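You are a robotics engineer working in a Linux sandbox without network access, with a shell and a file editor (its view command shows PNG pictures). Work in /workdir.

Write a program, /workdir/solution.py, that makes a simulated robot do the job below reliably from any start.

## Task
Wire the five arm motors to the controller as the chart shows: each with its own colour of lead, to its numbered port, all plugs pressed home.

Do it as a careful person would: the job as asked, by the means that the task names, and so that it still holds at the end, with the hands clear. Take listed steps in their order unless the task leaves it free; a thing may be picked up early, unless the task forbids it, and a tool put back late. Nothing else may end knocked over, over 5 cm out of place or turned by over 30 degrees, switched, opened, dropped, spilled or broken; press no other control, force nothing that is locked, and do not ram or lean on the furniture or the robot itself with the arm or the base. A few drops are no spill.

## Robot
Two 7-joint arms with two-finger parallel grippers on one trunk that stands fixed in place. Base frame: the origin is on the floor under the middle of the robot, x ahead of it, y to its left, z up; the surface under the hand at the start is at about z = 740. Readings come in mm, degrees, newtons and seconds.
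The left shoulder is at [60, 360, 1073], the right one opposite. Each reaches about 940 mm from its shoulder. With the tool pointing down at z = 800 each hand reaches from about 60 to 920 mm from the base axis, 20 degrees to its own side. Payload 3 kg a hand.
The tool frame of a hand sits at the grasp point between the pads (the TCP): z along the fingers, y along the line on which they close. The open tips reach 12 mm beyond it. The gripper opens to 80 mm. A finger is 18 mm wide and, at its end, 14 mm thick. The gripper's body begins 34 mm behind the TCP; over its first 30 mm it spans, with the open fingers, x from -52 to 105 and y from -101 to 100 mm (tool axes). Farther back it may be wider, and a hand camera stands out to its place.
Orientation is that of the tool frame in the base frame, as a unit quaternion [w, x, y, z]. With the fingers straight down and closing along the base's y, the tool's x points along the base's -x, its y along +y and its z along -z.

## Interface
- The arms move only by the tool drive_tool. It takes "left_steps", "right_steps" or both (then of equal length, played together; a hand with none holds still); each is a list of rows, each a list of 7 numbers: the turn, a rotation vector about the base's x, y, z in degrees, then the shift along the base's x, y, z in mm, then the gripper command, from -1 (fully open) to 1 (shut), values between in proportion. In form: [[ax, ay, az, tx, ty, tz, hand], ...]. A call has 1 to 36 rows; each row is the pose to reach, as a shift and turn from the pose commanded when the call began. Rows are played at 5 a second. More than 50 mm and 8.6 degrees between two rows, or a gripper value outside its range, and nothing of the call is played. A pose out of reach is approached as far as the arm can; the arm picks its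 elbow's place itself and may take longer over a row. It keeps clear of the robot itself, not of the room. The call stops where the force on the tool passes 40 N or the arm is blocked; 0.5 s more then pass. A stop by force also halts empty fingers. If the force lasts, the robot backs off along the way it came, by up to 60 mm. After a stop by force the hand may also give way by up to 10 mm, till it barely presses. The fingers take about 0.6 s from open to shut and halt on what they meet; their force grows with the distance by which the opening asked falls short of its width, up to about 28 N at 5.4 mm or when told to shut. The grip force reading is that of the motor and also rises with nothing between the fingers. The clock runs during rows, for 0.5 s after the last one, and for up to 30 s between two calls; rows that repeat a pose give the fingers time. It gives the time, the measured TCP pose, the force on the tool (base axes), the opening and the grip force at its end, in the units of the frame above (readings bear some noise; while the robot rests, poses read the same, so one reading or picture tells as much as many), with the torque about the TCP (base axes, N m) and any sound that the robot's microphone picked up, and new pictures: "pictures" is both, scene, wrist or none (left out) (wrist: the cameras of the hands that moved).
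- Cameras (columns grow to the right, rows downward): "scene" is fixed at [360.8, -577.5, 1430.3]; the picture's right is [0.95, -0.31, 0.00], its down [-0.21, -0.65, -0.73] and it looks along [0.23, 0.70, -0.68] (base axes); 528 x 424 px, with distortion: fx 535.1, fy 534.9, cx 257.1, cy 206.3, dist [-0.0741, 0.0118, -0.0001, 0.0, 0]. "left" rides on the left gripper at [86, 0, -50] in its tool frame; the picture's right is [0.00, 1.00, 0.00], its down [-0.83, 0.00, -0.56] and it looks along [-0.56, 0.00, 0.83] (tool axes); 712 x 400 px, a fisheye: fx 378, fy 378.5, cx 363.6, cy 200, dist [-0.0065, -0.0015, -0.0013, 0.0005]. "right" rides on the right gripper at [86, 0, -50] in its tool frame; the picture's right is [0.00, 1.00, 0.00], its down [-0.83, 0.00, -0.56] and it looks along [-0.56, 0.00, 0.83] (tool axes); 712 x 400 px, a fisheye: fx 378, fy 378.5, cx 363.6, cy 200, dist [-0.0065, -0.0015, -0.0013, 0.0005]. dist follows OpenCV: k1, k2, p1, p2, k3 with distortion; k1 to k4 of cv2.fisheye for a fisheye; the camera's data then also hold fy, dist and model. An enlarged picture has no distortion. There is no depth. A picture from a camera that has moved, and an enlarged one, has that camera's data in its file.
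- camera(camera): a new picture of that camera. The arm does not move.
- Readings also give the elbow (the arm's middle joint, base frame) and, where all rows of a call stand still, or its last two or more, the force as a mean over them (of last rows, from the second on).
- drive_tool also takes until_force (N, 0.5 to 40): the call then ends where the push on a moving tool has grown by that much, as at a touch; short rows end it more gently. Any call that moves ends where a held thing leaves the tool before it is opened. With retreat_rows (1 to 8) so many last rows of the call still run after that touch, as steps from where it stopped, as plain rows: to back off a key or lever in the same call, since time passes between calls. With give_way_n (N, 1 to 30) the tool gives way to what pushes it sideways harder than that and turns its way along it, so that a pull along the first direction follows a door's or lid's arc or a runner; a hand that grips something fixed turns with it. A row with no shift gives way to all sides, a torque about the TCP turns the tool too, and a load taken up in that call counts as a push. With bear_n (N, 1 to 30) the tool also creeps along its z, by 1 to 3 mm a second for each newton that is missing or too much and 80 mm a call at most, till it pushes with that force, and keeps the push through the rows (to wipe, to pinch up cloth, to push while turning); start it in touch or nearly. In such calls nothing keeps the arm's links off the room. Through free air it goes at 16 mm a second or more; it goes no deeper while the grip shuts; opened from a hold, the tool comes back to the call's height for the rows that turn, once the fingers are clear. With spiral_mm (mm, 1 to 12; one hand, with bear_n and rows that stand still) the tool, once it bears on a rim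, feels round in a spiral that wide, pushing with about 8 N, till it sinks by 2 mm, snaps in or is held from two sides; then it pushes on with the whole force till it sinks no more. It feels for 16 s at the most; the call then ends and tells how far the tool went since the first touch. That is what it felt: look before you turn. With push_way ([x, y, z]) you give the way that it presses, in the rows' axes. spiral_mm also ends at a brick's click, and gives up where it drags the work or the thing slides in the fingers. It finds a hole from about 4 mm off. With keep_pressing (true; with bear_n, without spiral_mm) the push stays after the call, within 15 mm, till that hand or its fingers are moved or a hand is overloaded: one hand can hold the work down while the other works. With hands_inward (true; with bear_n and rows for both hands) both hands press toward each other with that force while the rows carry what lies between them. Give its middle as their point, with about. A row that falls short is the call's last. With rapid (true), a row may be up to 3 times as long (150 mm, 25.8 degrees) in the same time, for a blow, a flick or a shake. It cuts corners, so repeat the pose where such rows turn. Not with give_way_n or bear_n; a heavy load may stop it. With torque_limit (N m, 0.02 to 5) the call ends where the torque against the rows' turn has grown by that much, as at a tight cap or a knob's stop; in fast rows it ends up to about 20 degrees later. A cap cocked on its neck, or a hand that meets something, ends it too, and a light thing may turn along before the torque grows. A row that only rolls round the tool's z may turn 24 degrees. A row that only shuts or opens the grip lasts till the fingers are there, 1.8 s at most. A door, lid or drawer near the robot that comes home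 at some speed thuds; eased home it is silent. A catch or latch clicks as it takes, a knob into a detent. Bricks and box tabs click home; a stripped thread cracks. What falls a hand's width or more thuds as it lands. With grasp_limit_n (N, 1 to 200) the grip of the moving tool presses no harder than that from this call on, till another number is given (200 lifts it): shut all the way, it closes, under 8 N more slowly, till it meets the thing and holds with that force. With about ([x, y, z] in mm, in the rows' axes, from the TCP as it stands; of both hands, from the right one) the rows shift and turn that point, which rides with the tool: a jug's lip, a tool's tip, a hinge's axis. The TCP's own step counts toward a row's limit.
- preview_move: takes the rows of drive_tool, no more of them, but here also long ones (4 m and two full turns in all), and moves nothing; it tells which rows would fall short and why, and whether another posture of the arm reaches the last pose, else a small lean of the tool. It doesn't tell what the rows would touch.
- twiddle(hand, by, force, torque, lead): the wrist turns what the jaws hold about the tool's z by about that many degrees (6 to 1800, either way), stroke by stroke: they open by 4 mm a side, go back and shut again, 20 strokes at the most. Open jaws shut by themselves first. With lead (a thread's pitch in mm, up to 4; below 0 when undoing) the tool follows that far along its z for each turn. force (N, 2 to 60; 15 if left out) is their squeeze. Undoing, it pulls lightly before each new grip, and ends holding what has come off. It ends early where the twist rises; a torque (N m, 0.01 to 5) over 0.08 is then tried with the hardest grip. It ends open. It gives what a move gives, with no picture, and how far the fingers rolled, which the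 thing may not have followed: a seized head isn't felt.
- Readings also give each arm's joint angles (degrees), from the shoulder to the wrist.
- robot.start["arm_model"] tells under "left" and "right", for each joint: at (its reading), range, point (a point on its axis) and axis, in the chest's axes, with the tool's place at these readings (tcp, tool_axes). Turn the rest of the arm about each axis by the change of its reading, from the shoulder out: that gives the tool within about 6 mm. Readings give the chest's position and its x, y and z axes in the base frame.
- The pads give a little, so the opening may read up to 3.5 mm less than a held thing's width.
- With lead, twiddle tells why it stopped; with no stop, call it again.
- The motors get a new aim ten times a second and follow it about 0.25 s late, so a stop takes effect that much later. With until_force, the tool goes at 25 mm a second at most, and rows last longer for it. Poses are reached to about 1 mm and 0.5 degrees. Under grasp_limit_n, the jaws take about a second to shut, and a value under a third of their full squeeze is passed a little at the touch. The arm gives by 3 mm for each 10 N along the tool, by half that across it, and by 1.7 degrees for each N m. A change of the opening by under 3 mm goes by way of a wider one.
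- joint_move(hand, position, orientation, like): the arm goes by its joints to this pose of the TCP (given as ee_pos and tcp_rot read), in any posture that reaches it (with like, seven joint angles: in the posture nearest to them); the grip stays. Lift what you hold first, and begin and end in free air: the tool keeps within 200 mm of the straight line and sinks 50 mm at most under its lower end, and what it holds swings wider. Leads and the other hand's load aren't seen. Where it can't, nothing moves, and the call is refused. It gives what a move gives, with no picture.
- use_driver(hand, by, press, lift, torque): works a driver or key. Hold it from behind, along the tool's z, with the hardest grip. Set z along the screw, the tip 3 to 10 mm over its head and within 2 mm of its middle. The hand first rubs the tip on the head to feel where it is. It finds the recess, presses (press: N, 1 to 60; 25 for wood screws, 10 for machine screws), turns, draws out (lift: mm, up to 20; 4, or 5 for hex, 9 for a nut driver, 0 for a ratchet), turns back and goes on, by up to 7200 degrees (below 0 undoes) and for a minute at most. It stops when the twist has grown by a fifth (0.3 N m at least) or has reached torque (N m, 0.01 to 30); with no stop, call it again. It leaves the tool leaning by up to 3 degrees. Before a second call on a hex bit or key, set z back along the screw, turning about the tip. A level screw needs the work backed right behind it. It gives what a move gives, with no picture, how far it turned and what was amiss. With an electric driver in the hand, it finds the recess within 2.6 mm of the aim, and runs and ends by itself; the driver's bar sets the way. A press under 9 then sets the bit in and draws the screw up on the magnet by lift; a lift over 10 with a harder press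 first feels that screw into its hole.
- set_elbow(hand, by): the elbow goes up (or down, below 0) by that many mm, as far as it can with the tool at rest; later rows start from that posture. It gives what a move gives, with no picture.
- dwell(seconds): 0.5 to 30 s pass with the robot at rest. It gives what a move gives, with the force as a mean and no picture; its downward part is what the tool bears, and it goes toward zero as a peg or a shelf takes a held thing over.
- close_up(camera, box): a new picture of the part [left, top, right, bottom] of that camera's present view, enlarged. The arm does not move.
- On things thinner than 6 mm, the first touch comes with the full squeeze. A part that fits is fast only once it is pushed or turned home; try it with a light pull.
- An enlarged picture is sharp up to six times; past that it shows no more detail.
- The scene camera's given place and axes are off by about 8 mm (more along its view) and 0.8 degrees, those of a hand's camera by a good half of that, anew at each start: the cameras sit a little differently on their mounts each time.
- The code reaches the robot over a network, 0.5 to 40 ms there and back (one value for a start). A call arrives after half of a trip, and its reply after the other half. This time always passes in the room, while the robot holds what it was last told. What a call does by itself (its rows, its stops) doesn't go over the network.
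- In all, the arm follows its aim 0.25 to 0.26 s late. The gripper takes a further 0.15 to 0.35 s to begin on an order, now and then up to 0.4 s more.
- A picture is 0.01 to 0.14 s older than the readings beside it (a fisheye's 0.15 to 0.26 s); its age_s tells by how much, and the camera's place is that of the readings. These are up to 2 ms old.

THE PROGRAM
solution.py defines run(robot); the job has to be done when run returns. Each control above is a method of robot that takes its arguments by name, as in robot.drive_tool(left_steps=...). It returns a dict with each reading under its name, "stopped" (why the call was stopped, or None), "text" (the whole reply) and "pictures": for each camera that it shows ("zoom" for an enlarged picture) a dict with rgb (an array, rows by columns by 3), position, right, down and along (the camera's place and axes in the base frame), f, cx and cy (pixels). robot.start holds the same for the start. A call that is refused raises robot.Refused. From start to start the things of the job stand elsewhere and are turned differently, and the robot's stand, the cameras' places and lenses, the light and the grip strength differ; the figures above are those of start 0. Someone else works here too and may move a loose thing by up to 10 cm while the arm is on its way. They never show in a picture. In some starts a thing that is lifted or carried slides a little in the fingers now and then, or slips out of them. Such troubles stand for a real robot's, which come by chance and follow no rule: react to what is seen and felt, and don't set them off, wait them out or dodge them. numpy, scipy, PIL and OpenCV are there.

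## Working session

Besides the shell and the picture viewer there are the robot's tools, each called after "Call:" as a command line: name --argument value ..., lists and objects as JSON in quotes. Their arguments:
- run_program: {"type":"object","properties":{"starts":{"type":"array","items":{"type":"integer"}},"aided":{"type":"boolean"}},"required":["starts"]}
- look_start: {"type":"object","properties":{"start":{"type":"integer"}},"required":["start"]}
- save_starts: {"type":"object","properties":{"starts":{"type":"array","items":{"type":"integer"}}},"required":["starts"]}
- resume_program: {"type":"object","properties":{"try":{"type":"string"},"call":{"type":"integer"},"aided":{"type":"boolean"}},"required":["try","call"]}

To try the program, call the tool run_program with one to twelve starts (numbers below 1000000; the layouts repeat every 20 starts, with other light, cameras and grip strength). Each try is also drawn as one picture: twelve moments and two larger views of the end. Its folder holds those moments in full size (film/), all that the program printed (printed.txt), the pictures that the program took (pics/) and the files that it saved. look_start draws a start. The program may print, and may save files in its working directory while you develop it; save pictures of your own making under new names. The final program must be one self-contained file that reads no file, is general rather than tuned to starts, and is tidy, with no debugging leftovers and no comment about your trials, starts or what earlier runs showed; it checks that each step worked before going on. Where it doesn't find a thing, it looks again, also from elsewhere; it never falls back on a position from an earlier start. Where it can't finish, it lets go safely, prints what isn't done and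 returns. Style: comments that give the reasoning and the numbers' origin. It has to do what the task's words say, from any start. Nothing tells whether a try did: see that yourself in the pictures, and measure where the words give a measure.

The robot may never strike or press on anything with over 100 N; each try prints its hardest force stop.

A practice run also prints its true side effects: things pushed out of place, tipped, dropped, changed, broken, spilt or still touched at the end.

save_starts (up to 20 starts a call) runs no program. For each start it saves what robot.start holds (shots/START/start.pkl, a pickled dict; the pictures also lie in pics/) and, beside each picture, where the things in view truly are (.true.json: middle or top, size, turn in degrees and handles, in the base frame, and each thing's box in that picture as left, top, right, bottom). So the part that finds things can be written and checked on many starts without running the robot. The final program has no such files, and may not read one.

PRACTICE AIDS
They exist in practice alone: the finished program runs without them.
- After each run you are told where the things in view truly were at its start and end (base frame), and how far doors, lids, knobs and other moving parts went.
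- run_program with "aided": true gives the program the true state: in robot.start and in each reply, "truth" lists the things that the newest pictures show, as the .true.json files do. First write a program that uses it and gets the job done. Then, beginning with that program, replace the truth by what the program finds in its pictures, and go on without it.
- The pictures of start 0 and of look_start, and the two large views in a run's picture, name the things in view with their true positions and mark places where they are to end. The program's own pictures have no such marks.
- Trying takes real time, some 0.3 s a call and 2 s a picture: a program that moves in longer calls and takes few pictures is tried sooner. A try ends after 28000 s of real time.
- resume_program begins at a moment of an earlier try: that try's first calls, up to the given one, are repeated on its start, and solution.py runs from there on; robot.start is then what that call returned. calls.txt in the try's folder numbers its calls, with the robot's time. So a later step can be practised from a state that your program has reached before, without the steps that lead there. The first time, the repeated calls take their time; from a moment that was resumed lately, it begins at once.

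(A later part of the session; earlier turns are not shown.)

View /workdir/m.png

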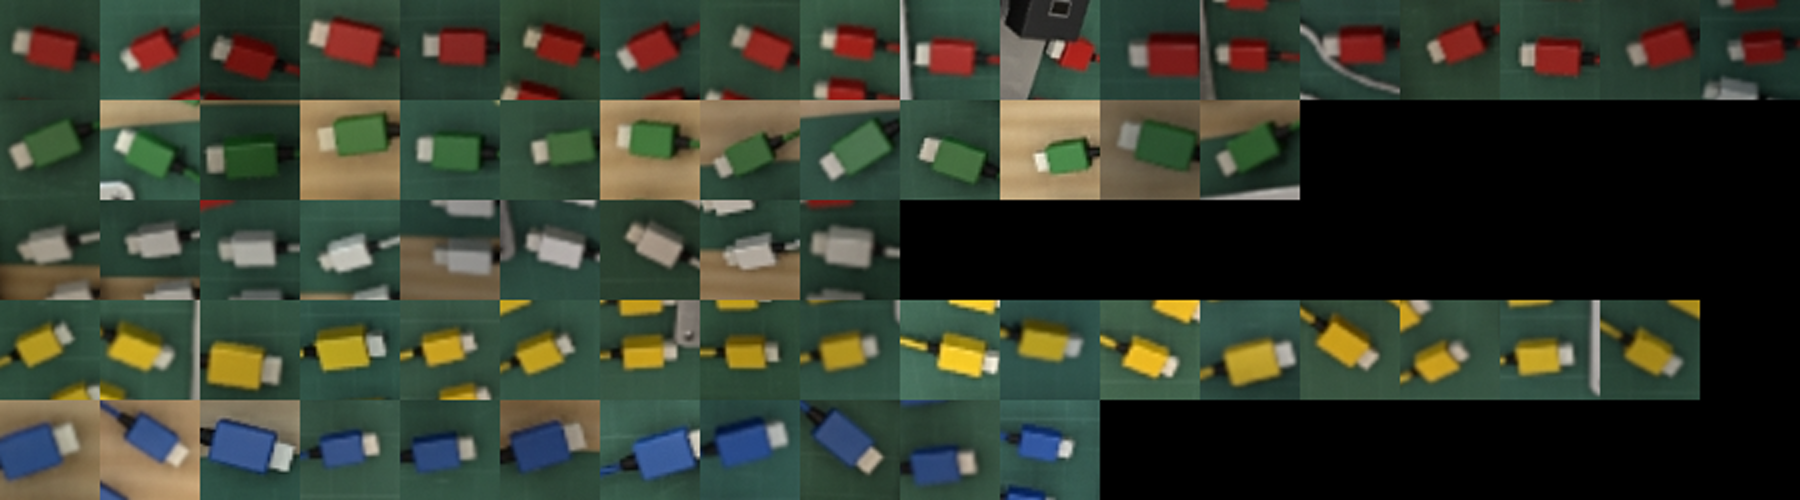

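```bash
cd /workdir; cat > dev/vis.py <<'EOF'
import itertools
import cv2
import numpy as np
from scipy.optimize import least_squares, linear_sum_assignment
from scipy.spatial.transform import Rotation

UP = np.array([0.0, 0.0, 1.0])
def unit(v):
    return v / (np.linalg.norm(v, axis=-1, keepdims=True) + 1e-12)
def turn(rotvec):
    return Rotation.from_rotvec(rotvec, degrees=True).as_matrix()
def rotvec(R):
    return Rotation.from_matrix(R).as_rotvec(degrees=True)
def heading(azimuth):
    return np.array([np.cos(np.radians(azimuth)), np.sin(np.radians(azimuth)), 0.0])
def frame(x, z):
    return np.column_stack([x, np.cross(z, x), z])

class View:
    def __init__(self, picture, seat=np.zeros(6)):
        self.picture = picture
        self.rgb = picture['rgb'].astype(np.float32)
        axes = np.array([picture[k] for k in ('right', 'down', 'along')], float).T
        self.position = picture['position'] + axes @ seat[:3]
        self.axes = axes @ turn(seat[3:])
        self.focal = np.array([picture['f'], picture.get('fy', picture['f'])])
        self.centre = np.array([picture['cx'], picture['cy']])

    def project(self, points):
        X = (points - self.position) @ self.axes
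        r = np.hypot(X[..., 0], X[..., 1]) + 1e-9
        k = self.picture.get('dist', (0, 0))
        if self.picture.get('model') == 'fisheye':
            t = np.arctan2(r, X[..., 2]); t2 = t * t
            spread = t * (1 + t2 * (k[0] + t2 * (k[1] + t2 * (k[2] + t2 * k[3]))))
        else:
            t = r / np.maximum(X[..., 2], 1e-3); t2 = np.minimum(t * t, 1)
            spread = t * (1 + t2 * (k[0] + t2 * k[1]))
        return self.centre + self.focal * X[..., :2] * (spread / r)[..., None]

    def ray(self, pixel):
        xy = (np.asarray(pixel) - self.centre) / self.focal
        r = np.linalg.norm(xy) + 1e-9
        z = r / np.tan(r) if self.picture.get('model') == 'fisheye' else 1.0
        return self.axes @ unit(np.r_[xy, z])

    def sample(self, image, points):
        uv = self.project(points).astype(np.float32)
        flat = uv.reshape(-1, uv.shape[-2], 2)
        values = cv2.remap(image, flat, None, cv2.INTER_LINEAR, borderValue=(np.nan,) * 4)
        return values.reshape(uv.shape[:-1] + image.shape[2:])

def tint(rgb, colour):
    r, g, b = np.moveaxis(rgb, -1, 0)
    total = r + g + b + 30
    if colour == 'white':
        spread = (rgb.max(-1) - rgb.min(-1)) / total
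        return np.clip(rgb.min(-1) / 130, 0, 1.3) * np.clip(1.6 - 9 * spread, 0, 1)
    excess, full = {'red': (r - np.maximum(g, b) - np.abs(g - b), 0.35), 'green': (g - np.maximum(r, b), 0.2),
                    'blue': (b - np.maximum(r, g), 0.19),
                    'yellow': (np.minimum(r, g) - b - 0.5 * np.abs(r - g), 0.27)}[colour]
    return np.clip(excess / total / full, 0, 1)

# plug frame: origin in the body's front face, z along the nose, y across the 17 mm width
BOXES = [(np.array([0, 0, -12.0]), np.array([6, 8.5, 12.0]), 1.2), (np.array([0, 0, 2.0]), np.array([3.5, 6.0, 6.0]), 0.6)]
def plug_edges():
    rows = []
    for k, (middle, half, radius) in enumerate(BOXES):
        for a, b, c in ((0, 1, 2), (1, 2, 0), (2, 0, 1)):
            count = int(half[a] / 1.2) + 1
            for sb, sc, t in itertools.product((-1, 1), (-1, 1), np.linspace(-1, 1, count)):
                along, n1, n2 = np.eye(3)[[a, b, c]] * [[1], [sb], [sc]]
                point = middle + along * t * (half[a] - radius - 0.5) + n1 * (half[b] - radius) + n2 * (half[c] - radius)
                if k == 0 or point[2] > 0.5:
                    rows.append((point, along, n1, n2, radius, k))
    return [np.array(column) for column in zip(*rows)]
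EDGES = plug_edges()
def plug_outline(eyes):
    """eyes S x 3 in the plug frame -> points, normals, weights"""
    core, along, n1, n2, radius, box = EDGES
    sight = core - eyes[:, None]
    faces = ((sight * n1).sum(-1) < 0).astype(int) + ((sight * n2).sum(-1) < 0)
    normal = unit(np.cross(along, sight))
    normal *= np.sign((normal * (n1 + n2)).sum(-1) + 1e-9)[..., None]
    points = core + radius[:, None] * np.where((faces == 1)[..., None], normal, unit(n1 + n2))
    middle, half = (np.array([BOXES[1][i], BOXES[0][i]])[box] for i in (0, 1))
    back = 1 / (eyes[:, None] - points + 1e-9)
    t1, t2 = (middle - half - points) * back, (middle + half - points) * back
    hidden = np.maximum(np.minimum(t1, t2).max(-1), 0) < np.maximum(t1, t2).min(-1)
    length = np.sqrt(np.maximum(1 - (unit(sight) * along).sum(-1) ** 2, 0))
    return points, normal, np.array([0, 1, 0.4])[faces] * ~hidden * length

def fit_plug(view, colour, places, turns, slack, reaches=(5, 4, 3, 2, 2, 1.4, 1.4, 1, 1, .7, .7, .7)):
    p0, R0 = np.array(places, float), np.array(turns, float)
    p, R = p0.copy(), R0.copy()
    image = np.dstack([np.log(view.rgb + 20), (0.0 if colour == 'white' else 0.7) * tint(view.rgb, colour)])
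    per_mm = view.focal[0] / np.linalg.norm(p.mean(0) - view.position)
    stiff = np.diag(1 / np.r_[slack[:3], np.radians(slack[3:])] ** 2)
    steps = np.linspace(-1, 1, 14); middles = (steps[1:] + steps[:-1]) / 2
    for i, reach in enumerate(reaches):
        if i == 0 or reach != reaches[i - 1]:
            blurred = cv2.GaussianBlur(image, (0, 0), max(0.5, 0.08 * reach * per_mm))
        points, normal, weight = plug_outline(np.einsum('sji,sj->si', R, view.position - p))
        world, across = p[:, None] + points @ R.transpose(0, 2, 1), normal @ R.transpose(0, 2, 1)
        profile = view.sample(blurred, world[:, :, None] + across[:, :, None] * (reach * steps)[:, None])
        jump = np.nan_to_num(np.linalg.norm(np.diff(profile, axis=2), axis=-1))
        jump = np.maximum(jump - np.median(jump, axis=-1, keepdims=True), 0)
        best = np.clip((np.sqrt(jump) * np.exp(-middles ** 2)).argmax(-1), 1, len(middles) - 2)
        a, b, c = (np.take_along_axis(jump, (best + k)[..., None], -1)[..., 0] for k in (-1, 0, 1))
        offset = reach * (middles[best] + (steps[1] - steps[0]) * (c - a) / (a + b + c + 1e-6))
        clear = (a + b + c) ** 2 / ((a + b + c) ** 2 + 0.08 ** 2)
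        J = np.concatenate([normal, np.cross(points, normal)], -1)
        drift = np.c_[np.einsum('sji,sj->si', R, p - p0), np.radians(rotvec(R0.transpose(0, 2, 1) @ R))]
        move = np.zeros((len(p), 6))
        for width in (0.6, 0.3, 0.2):
            miss = offset - np.einsum('ski,si->sk', J, move)
            w = weight * clear / (1 + (miss / (width * reach)) ** 2) ** 2 / (0.7 * reach) ** 2
            JW = J.transpose(0, 2, 1) * w[:, None]
            move = np.linalg.solve(JW @ J + stiff, JW @ offset[..., None] - stiff @ drift[..., None])[..., 0]
        p, R = p + np.einsum('sij,sj->si', R, move[:, :3]), R @ turn(np.degrees(move[:, 3:]))
    score = (weight * clear * np.exp(-(miss / (0.3 * reach)) ** 2)).sum(1) / weight.sum(1)
    k = score.argmax()
    return p[k], R[k], score[k]

def hanging_blobs(view, colour, guess, radius):
    distance = np.linalg.norm(guess - view.position); per_mm = view.focal[0] / distance
    if colour == 'white':
        grey = view.rgb.mean(-1)
        small = cv2.resize(grey, None, fx=1 / per_mm, fy=1 / per_mm, interpolation=cv2.INTER_AREA)
        back = cv2.resize(cv2.medianBlur(small.astype(np.uint8), 61), grey.shape[::-1]).astype(np.float32)
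        mask = np.abs(cv2.GaussianBlur(grey, (0, 0), 1) - back) > 0.07 * back + 2
    else:
        mask = tint(cv2.GaussianBlur(view.rgb, (0, 0), 1), colour) > 0.5
    disc = cv2.getStructuringElement(cv2.MORPH_ELLIPSE, (int(7 * per_mm) | 1,) * 2)
    _, _, stats, centres = cv2.connectedComponentsWithStats(cv2.morphologyEx(mask.astype(np.uint8), cv2.MORPH_OPEN, disc))
    found = []
    for area, centre in zip(stats[1:, 4], centres[1:]):
        place = view.position + view.ray(centre) * view.focal[0] * np.sqrt((500 if colour == 'white' else 430) / area)
        if np.linalg.norm(place - guess) < radius:
            found.append(place)
    return sorted(found, key=lambda place: np.linalg.norm(place - guess))[:3]

def find_hanging(view, colour, guess, radius=90):
    best = None, None, 0
    for middle in hanging_blobs(view, colour, guess, radius):
        turns = [turn(tilt) @ frame(heading(yaw), -UP) for yaw in range(0, 180, 30)
                 for tilt in ([0, 0, 0], [18, 0, 0], [-18, 0, 0], [0, 18, 0], [0, -18, 0])]
        fit = fit_plug(view, colour, [middle + 11 * R[:, 2] for R in turns], turns, np.array([12, 12, 12, 15, 15, 25.]))
        best = max(best, fit, key=lambda f: f[2])
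    return best
EOF
cat > dev/draw.py <<'EOF'
import pickle, glob, time
np.set_printoptions(precision=1, suppress=True, linewidth=200)
def overlay(view, p, R, size=400, text=''):
    pts, nor, w = plug_outline((R.T @ (view.position - p))[None]); uv = view.project(p + pts[0] @ R.T)
    c = view.project(p - 8 * R[:, 2]); half = 26 * view.focal[0] / np.linalg.norm(p - view.position); k = size / 2 / half
    im = cv2.warpAffine(view.picture['rgb'], np.array([[k, 0, size / 2 - k * c[0]], [0, k, size / 2 - k * c[1]]]), (size, size), flags=cv2.INTER_CUBIC)
    for (u, v), ww in zip((uv - c) * k + size / 2, w[0]):
        if ww > 0: cv2.circle(im, (int(u * 8), int(v * 8)), 12, (0, 255, 255) if ww > .4 else (255, 0, 255), -1, cv2.LINE_AA, 3)
    cv2.putText(im, text, (4, 14), 0, .45, (255, 255, 0)); return im
def sheet(ims, n, name='m.png'):
    ims = ims + [ims[0] * 0] * (-len(ims) % n); cv2.imwrite(name, np.vstack([np.hstack(ims[i:i + n]) for i in range(0, len(ims), n)])[..., ::-1])
def descr(p, R): return f"c {p - 8 * R[:, 2]} yaw {np.degrees(np.arctan2(R[1, 1], R[0, 1])):.0f} tilt {np.degrees(np.arccos(-R[2, 2])):.1f}"
def seat_from_tool(d):
    A = np.array([[0, 1, 0], [-.826, 0, -.563], [-.563, 0, .826]]); return np.r_[A @ d[:3], A @ d[3:]]
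EOF
cat > dev/t.py <<'EOF'
exec(open('dev/vis.py').read()); exec(open('dev/draw.py').read())
seat={'left':seat_from_tool(np.array([-2.36,.48,.81,-.05,.09,-.22])),'right':seat_from_tool(np.array([.89,1.5,-8.72,.04,-.22,.04]))}
ims=[]
for f in sorted(glob.glob('runs/008_start0/*hang*.pkl')+glob.glob('runs/009_start0/*hang*.pkl')):
    r=pickle.load(open(f,'rb')); v=View(list(r['pictures'].values())[0],seat['right'])
    t=min([t for t in r['truth'] if t['name']=='red plug'],key=lambda t:t['centre'][2])
    t0=time.process_time(); p,R,s=find_hanging(v,'red',np.array(t['centre'])+[10,10,10])
    print(f,descr(p,R),round(s,2),t['centre'],t['yaw'],t['tilt'],round(time.process_time()-t0,2)); ims.append(overlay(v,p,R))
for f,h in [(f,'left') for f in sorted(glob.glob('runs/00[89]_start0/*inC.pkl')+glob.glob('runs/009_start0/*over.pkl'))]+[(f,'right') for f in sorted(glob.glob('runs/00[89]_start0/*inC_M.pkl')+glob.glob('runs/00[89]_start0/*held.pkl'))]:
    r=pickle.load(open(f,'rb')); v=View(r['pictures']['zoom'],seat[h])
    A=np.array([[0, 1, 0], [-.826, 0, -.563], [-.563, 0, .826]]); raw=View(r['pictures']['zoom']); T=raw.axes@A; tcp=raw.position-T@[86,0,-50]
    if h=='left': p0,R0=tcp+23*T[:,2],T
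    else: p0,R0=tcp+(52 if 'inC' in f else 2)*T[:,2],frame(T[:,2],T[:,0])
    t=min([t for t in r['truth'] if t['name']=='red plug'],key=lambda t:np.linalg.norm(t['centre']-p0))
    S=[(p0+R0@[dx,0,dz],R0@turn([0,a,0])) for dx in (-3,0,3) for dz in (-3,0,3) for a in (-14,0,14)]
    t0=time.process_time(); p,R,s=fit_plug(v,'red',*zip(*S),np.array([3,1,3,1,10,1.]),(3,2,2,1.4,1,1,.7,.7,.5,.5))
    print(f,descr(p,R),round(s,2),t['centre'],t['yaw'],t['tilt'],round(time.process_time()-t0,2),R0.T@(p-p0),rotvec(R0.T@R)); ims.append(overlay(v,p,R))
sheet(ims,5)
EOF
python dev/t.py
```

```text
runs/008_start0/01hang.pkl c [430.6  25.1 882.3] yaw -29 tilt 5.3 0.16 [431.0, 19.0, 878.0] 153.0 7 0.42
runs/008_start0/02hangz.pkl c [429.9  21.5 880.4] yaw -31 tilt 6.2 0.57 [431.0, 19.0, 878.0] 153.0 7 0.75
runs/008_start0/03hangz.pkl c [436.1  30.6 896.1] yaw 1 tilt 9.5 0.37 [431.0, 19.0, 878.0] 153.0 7 0.65
runs/008_start0/11hang.pkl c [439.8   2.4 879.8] yaw -66 tilt 19.5 0.36 [440.0, 1.0, 878.0] -62.0 20 0.44
runs/008_start0/12hangz.pkl c [439.6   1.  878.6] yaw -66 tilt 20.8 0.63 [440.0, 1.0, 878.0] -62.0 20 0.59
runs/008_start0/13hangz.pkl c [439.9  -0.3 878.5] yaw -60 tilt 19.8 0.58 [440.0, 1.0, 878.0] -62.0 20 0.57
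runs/009_start0/01hang.pkl c [446.8  10.5 878.9] yaw -4 tilt 22.5 0.26 [447.0, 5.0, 877.0] -13.0 19 0.3
runs/009_start0/02hangz.pkl c [446.5   3.9 875.8] yaw -11 tilt 19.9 0.69 [447.0, 5.0, 877.0] -13.0 19 0.46
runs/009_start0/03hangz.pkl c [447.5   5.7 877.6] yaw -17 tilt 23.6 0.63 [447.0, 5.0, 877.0] -13.0 19 0.46
runs/008_start0/09inC.pkl c [419.4   2.3 955. ] yaw -0 tilt 36.3 0.49 [420.0, 5.0, 955.0] -180.0 37 0.34 [-2.7 -0.   1.3] [-0.  -1.3  0. ]
runs/009_start0/07over.pkl c [693.  101.7 816.3] yaw 90 tilt 3.9 0.49 [691.0, 102.0, 819.0] -90.0 2 0.31 [-3.9  0.   2.4] [-0.1 -3.4  0. ]
runs/009_start0/13inC.pkl c [544.2  38.5 882.2] yaw 145 tilt 15.1 0.61 [544.0, 38.0, 884.0] -36.0 16 0.26 [-4.9  0.1  3. ] [ -0.3 -20.    0.2]
runs/009_start0/15over.pkl c [581.6 162.9 814.9] yaw 90 tilt 19.9 0.48 [581.0, 164.0, 816.0] -90.0 19 0.25 [-4.3  0.1  2.5] [ -0.2 -19.8  -0. ]
runs/008_start0/04held.pkl c [430.3  18.5 880.8] yaw -27 tilt 2.0 0.58 [431.0, 18.0, 879.0] 153.0 2 0.25 [-0.2 -0.3 -4. ] [-0.6 -1.4  0. ]
runs/008_start0/10inC_M.pkl c [418.6   4.3 955.2] yaw -0 tilt 38.1 0.55 [420.0, 5.0, 955.0] -180.0 37 0.25 [-0.9  0.3 -2.2] [-0.1 -3.2  0.1]
runs/008_start0/14held.pkl c [437.4  -3.  875.9] yaw -30 tilt 1.8 0.22 [439.0, 1.0, 879.0] -60.0 17 0.25 [-3.4 -0.   0.5] [-0.  -0.6 -0. ]
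runs/009_start0/04held.pkl c [446.4   3.6 875.3] yaw -13 tilt 16.5 0.53 [448.0, 5.0, 876.0] -14.0 19 0.25 [ 1.4 -0.4  0.8] [-0.2 16.3  0.1]
runs/009_start0/14inC_M.pkl c [542.9  38.4 883.9] yaw -35 tilt 16.8 0.5 [544.0, 38.0, 884.0] -36.0 16 0.23 [-0.8 -0.9  1.8] [-0.1 18.   0.1]
```

View /workdir/m.png

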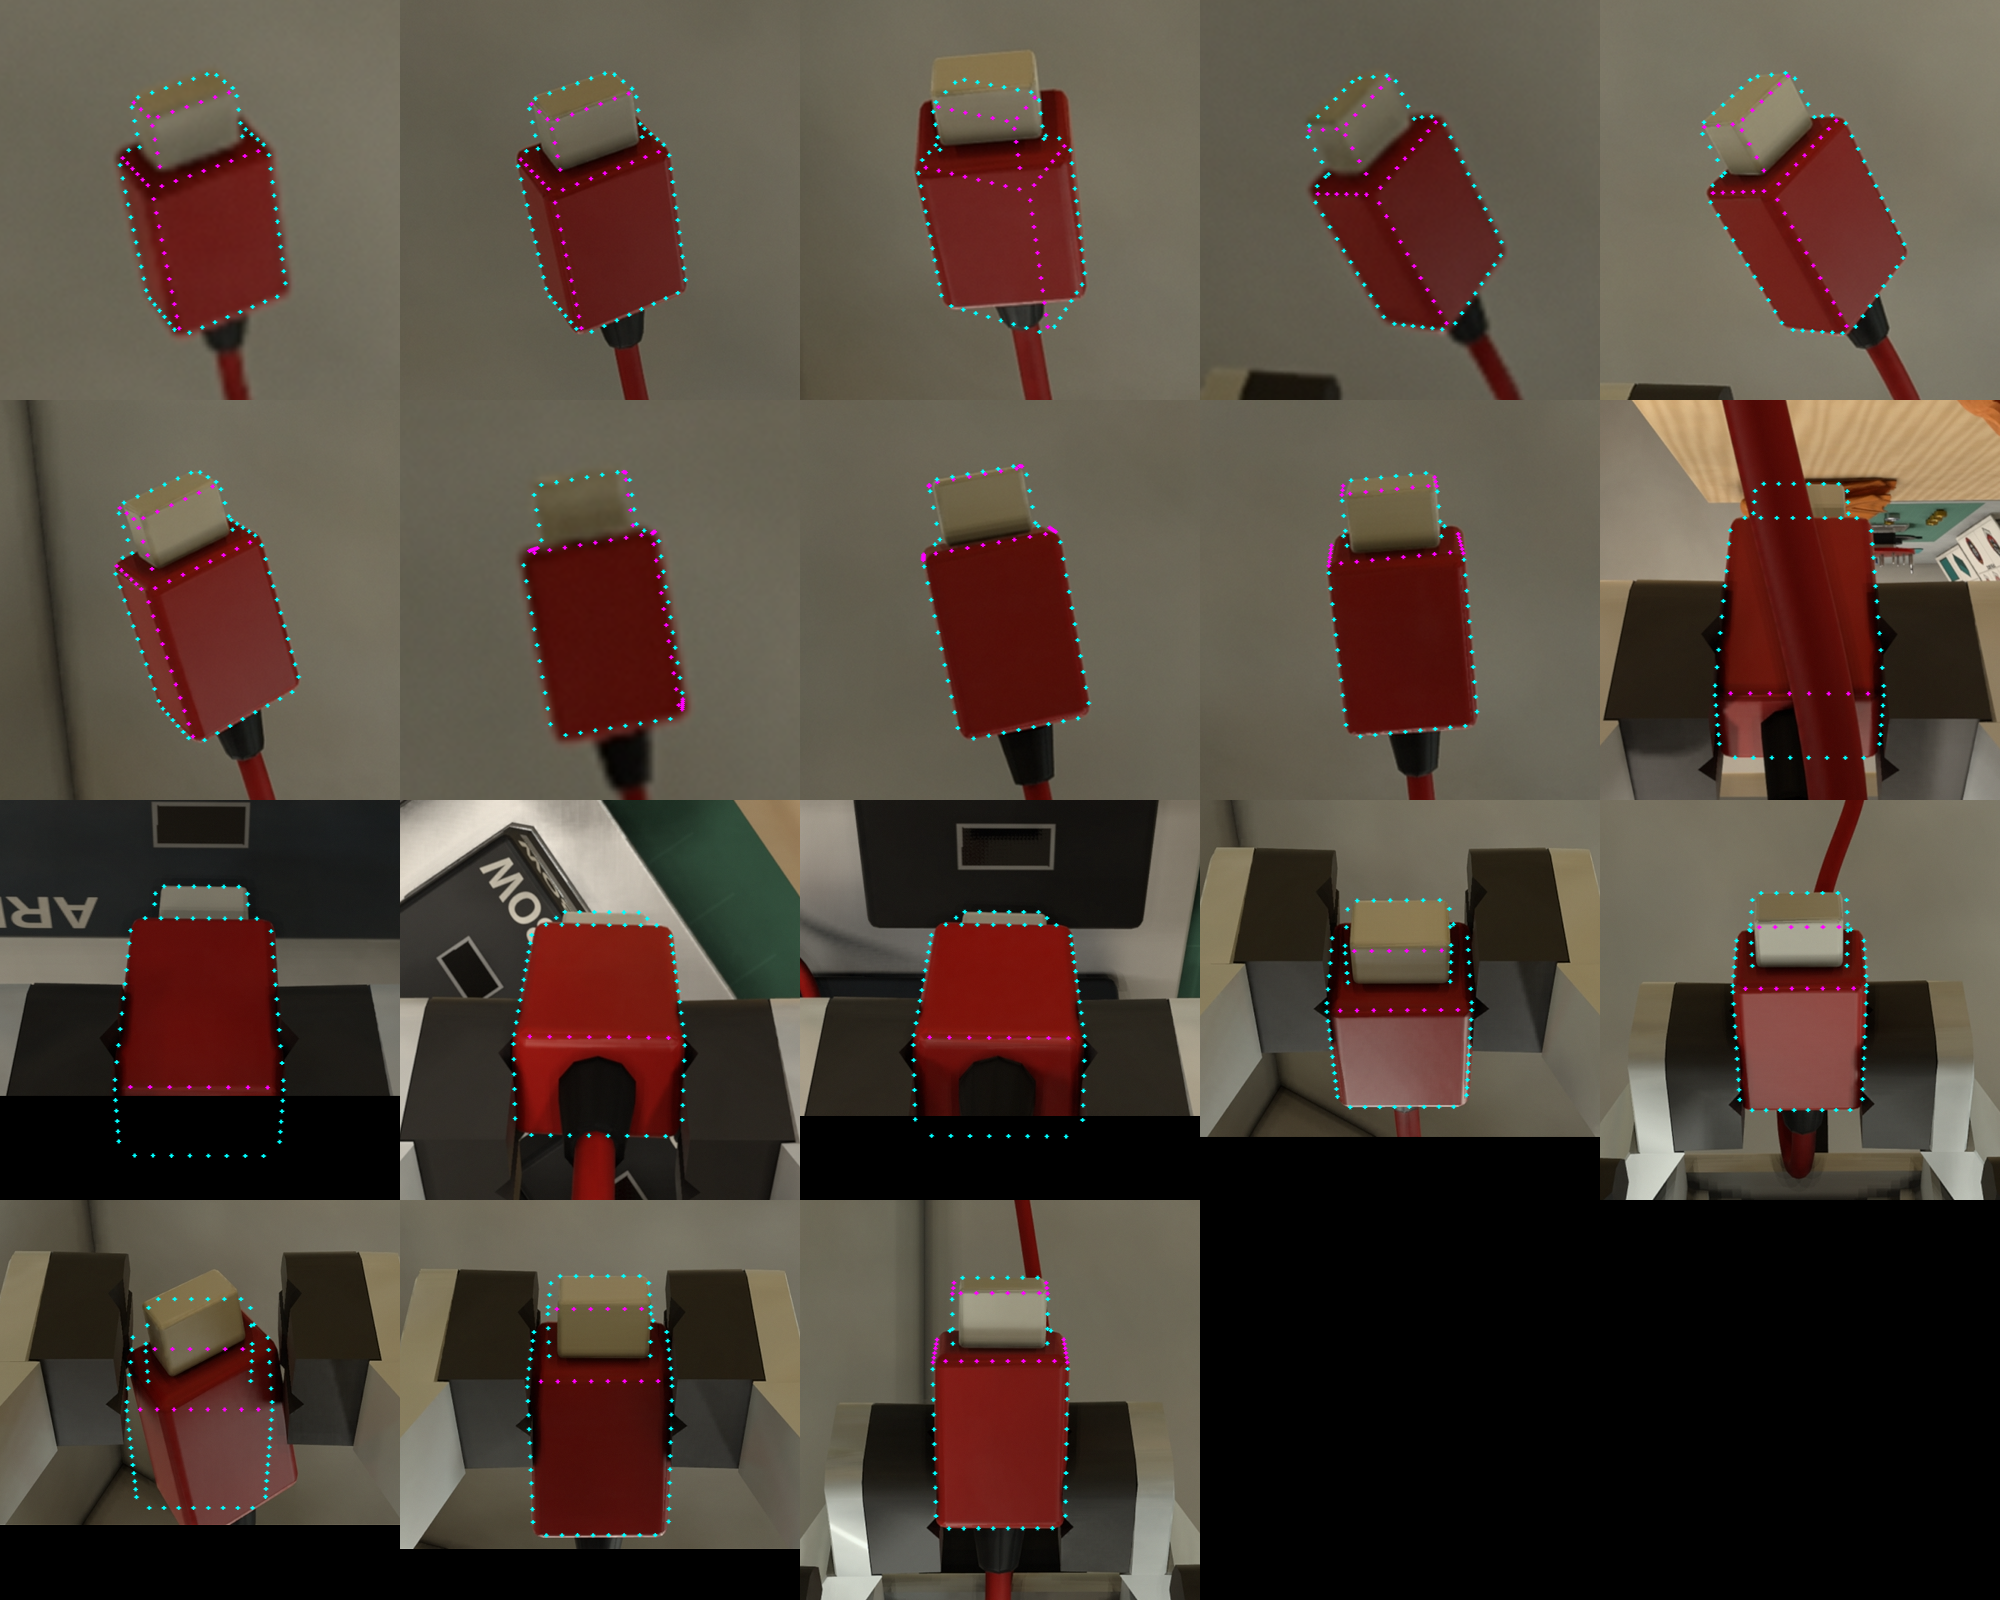

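```bash
cd /workdir; ls; ls dev runs; cat dev/base2.py; cat dev/e7.py
```

```text
dev
m.png
m2.png
m_left0.png
m_left1.png
m_right0.png
m_right1.png
m_scene0.png
m_scene1.png
pics
runs
shots
solution.py
start0
dev:
base.py
base2.py
draw.py
e1.py
e2.py
e3.py
e4.py
e5.py
e6.py
e7.py
kin.py
mont.py
obs_004_start0.pkl
obs_004_start20.pkl
t.py
t2.py
t3.py
vis.py

runs:
002_start0
003_start0
004_start0
004_start20
005_start0
006_start0
006_start20
007_start0
008_start0
009_start0
010_start3
import numpy as np, cv2, pickle, time, os, re
from scipy.spatial.transform import Rotation as Rot
np.set_printoptions(precision=1, suppress=True, linewidth=200)
UP = np.array([0, 0, 1.]); HANDS = ('left', 'right'); SIDE = {'left': 1, 'right': -1}
OTHER = {'left': 'right', 'right': 'left'}
def turn(axis, d): return Rot.from_rotvec(np.asarray(axis, float) * d, degrees=True).as_matrix()
def heading(az): return np.array([np.cos(np.radians(az)), np.sin(np.radians(az)), 0])
def frame(x, z): return np.column_stack([x, np.cross(z, x), z])
def upright(az=180): return frame(heading(az), -UP)      # camera toward az
def level(az, pitch=0):
    t = np.radians(pitch); d = heading(az)
    return frame(-UP * np.cos(t) - d * np.sin(t), d * np.cos(t) - UP * np.sin(t))
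def qmat(q): return Rot.from_quat([q[1], q[2], q[3], q[0]]).as_matrix()
def rotvec(R): return Rot.from_matrix(R).as_rotvec(degrees=True)
def which():
    m = re.findall(r'start(\d+)', os.getcwd()); return int(m[-1]) if m else None
class Bot:
    def __init__(s, robot):
        s.r = robot; s.last = robot.start; s.n = 0
        s.grip = {h: 1.0 if s.last[h + '_grasp_force'] > 8 else float(np.clip(1 - s.last[h + '_gripper_width'] / 40, -1, 1)) for h in HANDS}
        s.cmd = {h: s.pose(h) for h in HANDS}
    def pose(s, h): return np.array(s.last[h + '_ee_pos'], float), qmat(s.last[h + '_tcp_rot'])
    def go(s, goals, step=40, deg=7, hold=0, ease=True, **kw):
        ways = {}
        for h, (p, R) in goals.items():
            p0, R0 = s.cmd[h]; p = p0 if p is None else np.asarray(p, float); R = R0 if R is None else R
            ways[h] = p0, R0, p - p0, rotvec(R @ R0.T)
        n = max(max(np.linalg.norm(d) / step, np.linalg.norm(v) / deg) for _, _, d, v in ways.values())
        sp = np.ones(max(1, int(np.ceil(n))))
        if ease and n > 1: sp = np.r_[.25, .6, sp[1:], .6, .25]
        fs = np.r_[np.cumsum(sp) / sp.sum(), np.ones(hold)]; f0 = 0
        for k in range(0, len(fs), 36):
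            part = fs[k:k + 36]
            rows = {h + '_steps': [[*map(float, v * (f - f0)), *map(float, d * (f - f0)), s.grip[h]] for f in part] for h, (_, _, d, v) in ways.items()}
            s.last = s.r.drive_tool(**rows, **kw); f0 = part[-1]
            for h, (p0, R0, d, v) in ways.items(): s.cmd[h] = p0 + d * f0, turn(v, f0) @ R0
            extra = [l for l in s.last['text'].split('\n') if not l.startswith(('time_s', 'left', 'right', 'chest', 'truth'))]
            if extra: print('   NOTE', extra)
            if s.last['stopped'] or 'bear_n' in kw:
                for h in ways: s.cmd[h] = s.pose(h)
                break
        return s.last
    def move(s, h, p=None, R=None, **kw): return s.go({h: (p, R)}, **kw)
    def jaws(s, h, mm, hold=0):
        s.grip[h] = 1 - mm / 40; return s.move(h, hold=hold)
    def settle(s, h, p, R, tol=.5):
        for i in range(4):
            q, Q = s.pose(h); e = p - q; er = rotvec(R @ Q.T)
            if np.abs(e).max() < tol and np.abs(er).max() < .6: break
            s.move(h, s.cmd[h][0] + e, turn(er, 1) @ s.cmd[h][1])
    def plugs(s, col, r=None):
        r = r or s.r.camera(camera='scene')
        o = [(np.array(t['centre']), t.get('yaw'), t.get('tilt')) for t in r.get('truth', []) if t['name'] == col + ' plug']
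        print('   plugs', r.get('time_s'), [(list(map(int, a)), b, c) for a, b, c in o]); return o
    def keep(s, name, rep):
        s.n += 1; pickle.dump(rep, open(f'{s.n:02d}{name}.pkl', 'wb')); return rep
    def zoom(s, h, P, name, mm=45):
        p, R = s.pose(h); X = R.T @ (P - p) - [86, 0, -50]
        X = np.array([X[1], X @ [-.83, 0, -.56], X @ [-.56, 0, .83]]); r = np.hypot(*X[:2]); t = np.arctan2(r, X[2])
        u = np.array([360, 200]) + 378 * t * X[:2] / r; w = min(195, 378 * mm / np.linalg.norm(X))
        u = np.clip(u, w, np.array([712, 400]) - w)
        return s.keep(name, s.r.close_up(camera=h, box=[int(u[0] - w), int(u[1] - w), int(u[0] + w), int(u[1] + w)]))
    def show(s, h, tag=''):
        l = s.last
        print(tag, h[0], 't', l['time_s'], l[h + '_ee_pos'], 'e', s.pose(h)[0] - s.cmd[h][0], 'F', l[h + '_ft_force'], 'w', l[h + '_gripper_width'], l[h + '_grasp_force'], 'q', np.round(l[h + '_joint angles']).astype(int))
def take_hanging(b, M, col, guess):
    s = -SIDE[M]; az = 90 * s; R = level(az)
    b.grip[M] = 1 - 50 / 40
    b.move(M, guess - 90 * R[:, 2], R); b.show(M, 'look')
    r = b.keep('hang', b.r.camera(camera=M))
    for k in range(1):
        o = b.plugs(col, r); r = b.r.dwell(seconds=.5)
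        if 'truth' not in r: break
    P, yaw, tilt = min(o, key=lambda t: t[0][2])
    b.zoom(M, P, 'hangz')
    yaw = (yaw + 90) % 180 - 90; R = level(az + np.clip(yaw, -30, 30))
    g = P - 8 * UP - 2 * R[:, 2]
    b.move(M, g - 40 * R[:, 2], R); b.settle(M, g - 40 * R[:, 2], R); b.plugs(col, b.zoom(M, P, 'hangz'))
    b.move(M, b.cmd[M][0] + 40 * R[:, 2], step=15); b.settle(M, g, R)
    b.jaws(M, 0); b.show(M, 'took'); b.plugs(col, b.zoom(M, P, 'held', 30))
def regrip(b, C, col, flip):
    M = OTHER[C]; p, Q = b.pose(M); a = Q[:, 0]
    front = p + 2 * Q[:, 2]; R = frame(Q[:, 2] * flip, a); g = front - 23 * a
    b.grip[C] = 1 - 34 / 40
    pre = g - 70 * a - 40 * Q[:, 2] * 0
    b.move(C, pre + 60 * UP, R); b.move(C, pre, R); b.settle(C, pre, R); b.show(C, 'pre'); b.plugs(col, b.zoom(C, front, 'rear'))
    b.keep('pre', b.r.camera(camera='scene'))
    b.move(C, b.cmd[C][0] + g - pre, step=15, until_force=5); b.settle(C, g, R); b.show(C, 'at')
    b.jaws(C, 0); b.show(C, 'both'); b.show(M)
    b.keep('both', b.r.camera(camera='scene'))
    b.jaws(M, 34); b.move(M, p - 50 * Q[:, 2], step=20)
    b.plugs(col, b.zoom(C, front, 'inC', 30)); b.zoom(M, front, 'inC_M', 30)
def insert(b, C, col, xy):
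    R = upright(); top = np.r_[xy, 790 + 23.]
    b.move(C, top + 20 * UP, R, step=20); b.settle(C, top + 20 * UP, R, .4); b.show(C, 'over'); b.plugs(col, b.zoom(C, top - 20 * UP, 'over', 30))
    b.move(C, b.cmd[C][0] - 23 * UP, step=3, until_force=16); b.show(C, 'in'); b.plugs(col, b.zoom(C, top - 20 * UP, 'in', 30))

def rest(b):
    t0 = time.time(); col = 'red'; C = 'left'; M = 'right'; s = 1
    port = np.array([689.7, 101.7]); motor = np.array([580.7, 163.7])
    b.move(C, [470, -30, 1070], upright(145), step=25)
    take_hanging(b, M, col, np.array([430, 0, 890.])); print(time.time() - t0)
    wait = np.r_[port, 880] - 165 * heading(25)
    b.go({C: (np.r_[port, 980], upright()), M: (wait + [0, 0, 40], level(55, 35))}, step=25); b.show(M, 'wait')
    b.go({C: (np.r_[port, 870], upright()), M: (wait, None)}, step=25); b.show(M, 'wait')
    b.keep('wait', b.r.camera(camera='scene')); b.keep('wait', b.r.camera(camera=M))
    insert(b, C, col, port); print(time.time() - t0)
    b.jaws(C, 30); b.move(C, np.r_[port, 1000], step=25); b.show(C, 'left')
    b.keep('one', b.r.camera(camera='scene'))
    regrip(b, C, col, -1); print(time.time() - t0)
    b.move(M, [430, -180, 950], level(90, 35))
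    b.move(C, np.r_[motor, 880], upright(), step=25)
    insert(b, C, col, motor)
    b.jaws(C, 30); b.move(C, np.r_[motor, 1000], step=25); b.plugs(col)
    print(time.time() - t0)
def collect(b):
    t0 = time.time(); T = {}
    def note(r):
        for t in r['truth']:
            if 'plug' in t['name']:
                L = [u for u in T.get(t['name'], []) if np.linalg.norm(np.subtract(u['centre'], t['centre'])) > 10]; T[t['name']] = L + [t]
        return r
    note(b.r.start)
    b.go({h: ([640, 400 * SIDE[h], 1080], upright(90 * SIDE[h])) for h in HANDS})
    for h in HANDS: note(b.keep('survey', b.r.camera(camera=h)))
    for k, col in enumerate(['white', 'green', 'yellow', 'blue']):
        t = min(T[col + ' plug'], key=lambda t: t['centre'][0]); P = np.array(t['centre'])
        C = 'left' if P[1] > 0 else 'right'; M = OTHER[C]; s = SIDE[C]
        far = P[0] > 830; th = np.radians(45 if far else 20)
        a = heading(t['yaw'] - 90 * s + (25 if far else 0)); z = a * np.sin(th) - UP * np.cos(th); R = frame((1 if far else -1) * (a * np.cos(th) + UP * np.sin(th)), z)
        g = np.r_[(P - 4 * a)[:2], 755.5]; b.grip[C] = 1 - 34 / 40; b.grip[M] = -.25
        b.go({C: (g + 70 * UP, R), M: ([420, -s * 130, 900], level(90 * s))}); b.show(C, col)
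        b.keep(col + '_table', b.r.camera(camera=C))
        b.move(C, g + 3 * UP); b.settle(C, g, R, 1); b.jaws(C, 0); b.show(C, 'pick')
        b.move(C, g + 320 * UP); b.move(C, [420, -s * 50, 1120], upright(90 * s * (-1 if far else 1)))
        P = min(b.plugs(col, b.keep(col + '_hang', b.r.camera(camera=M))), key=lambda t: t[0][2])[0]
        b.zoom(M, P, col + '_hangz')
        b.move(M, P - 8 * UP - 45 * heading(90 * s + 25), level(90 * s + 25)); b.show(M); b.plugs(col, b.zoom(M, P, col + '_hangz'))
        b.move(M, [420, -s * 250, 950], level(90 * s))
        b.move(C, [340 + 60 * (k % 2), s * (60 + 150 * (k % 2)), 900]); b.move(C, [340 + 60 * (k % 2), s * (200 + 150 * (k % 2)), 775]); b.jaws(C, 50)
        b.move(C, [380, s * 300, 1000]); b.keep('laid', b.r.camera(camera=C)); print(time.time() - t0, b.last['time_s'])
def run(robot):
    print(time.strftime('%T')); b = Bot(robot); (rest if which() == 0 else collect)(b); print(time.strftime('%T'))
```

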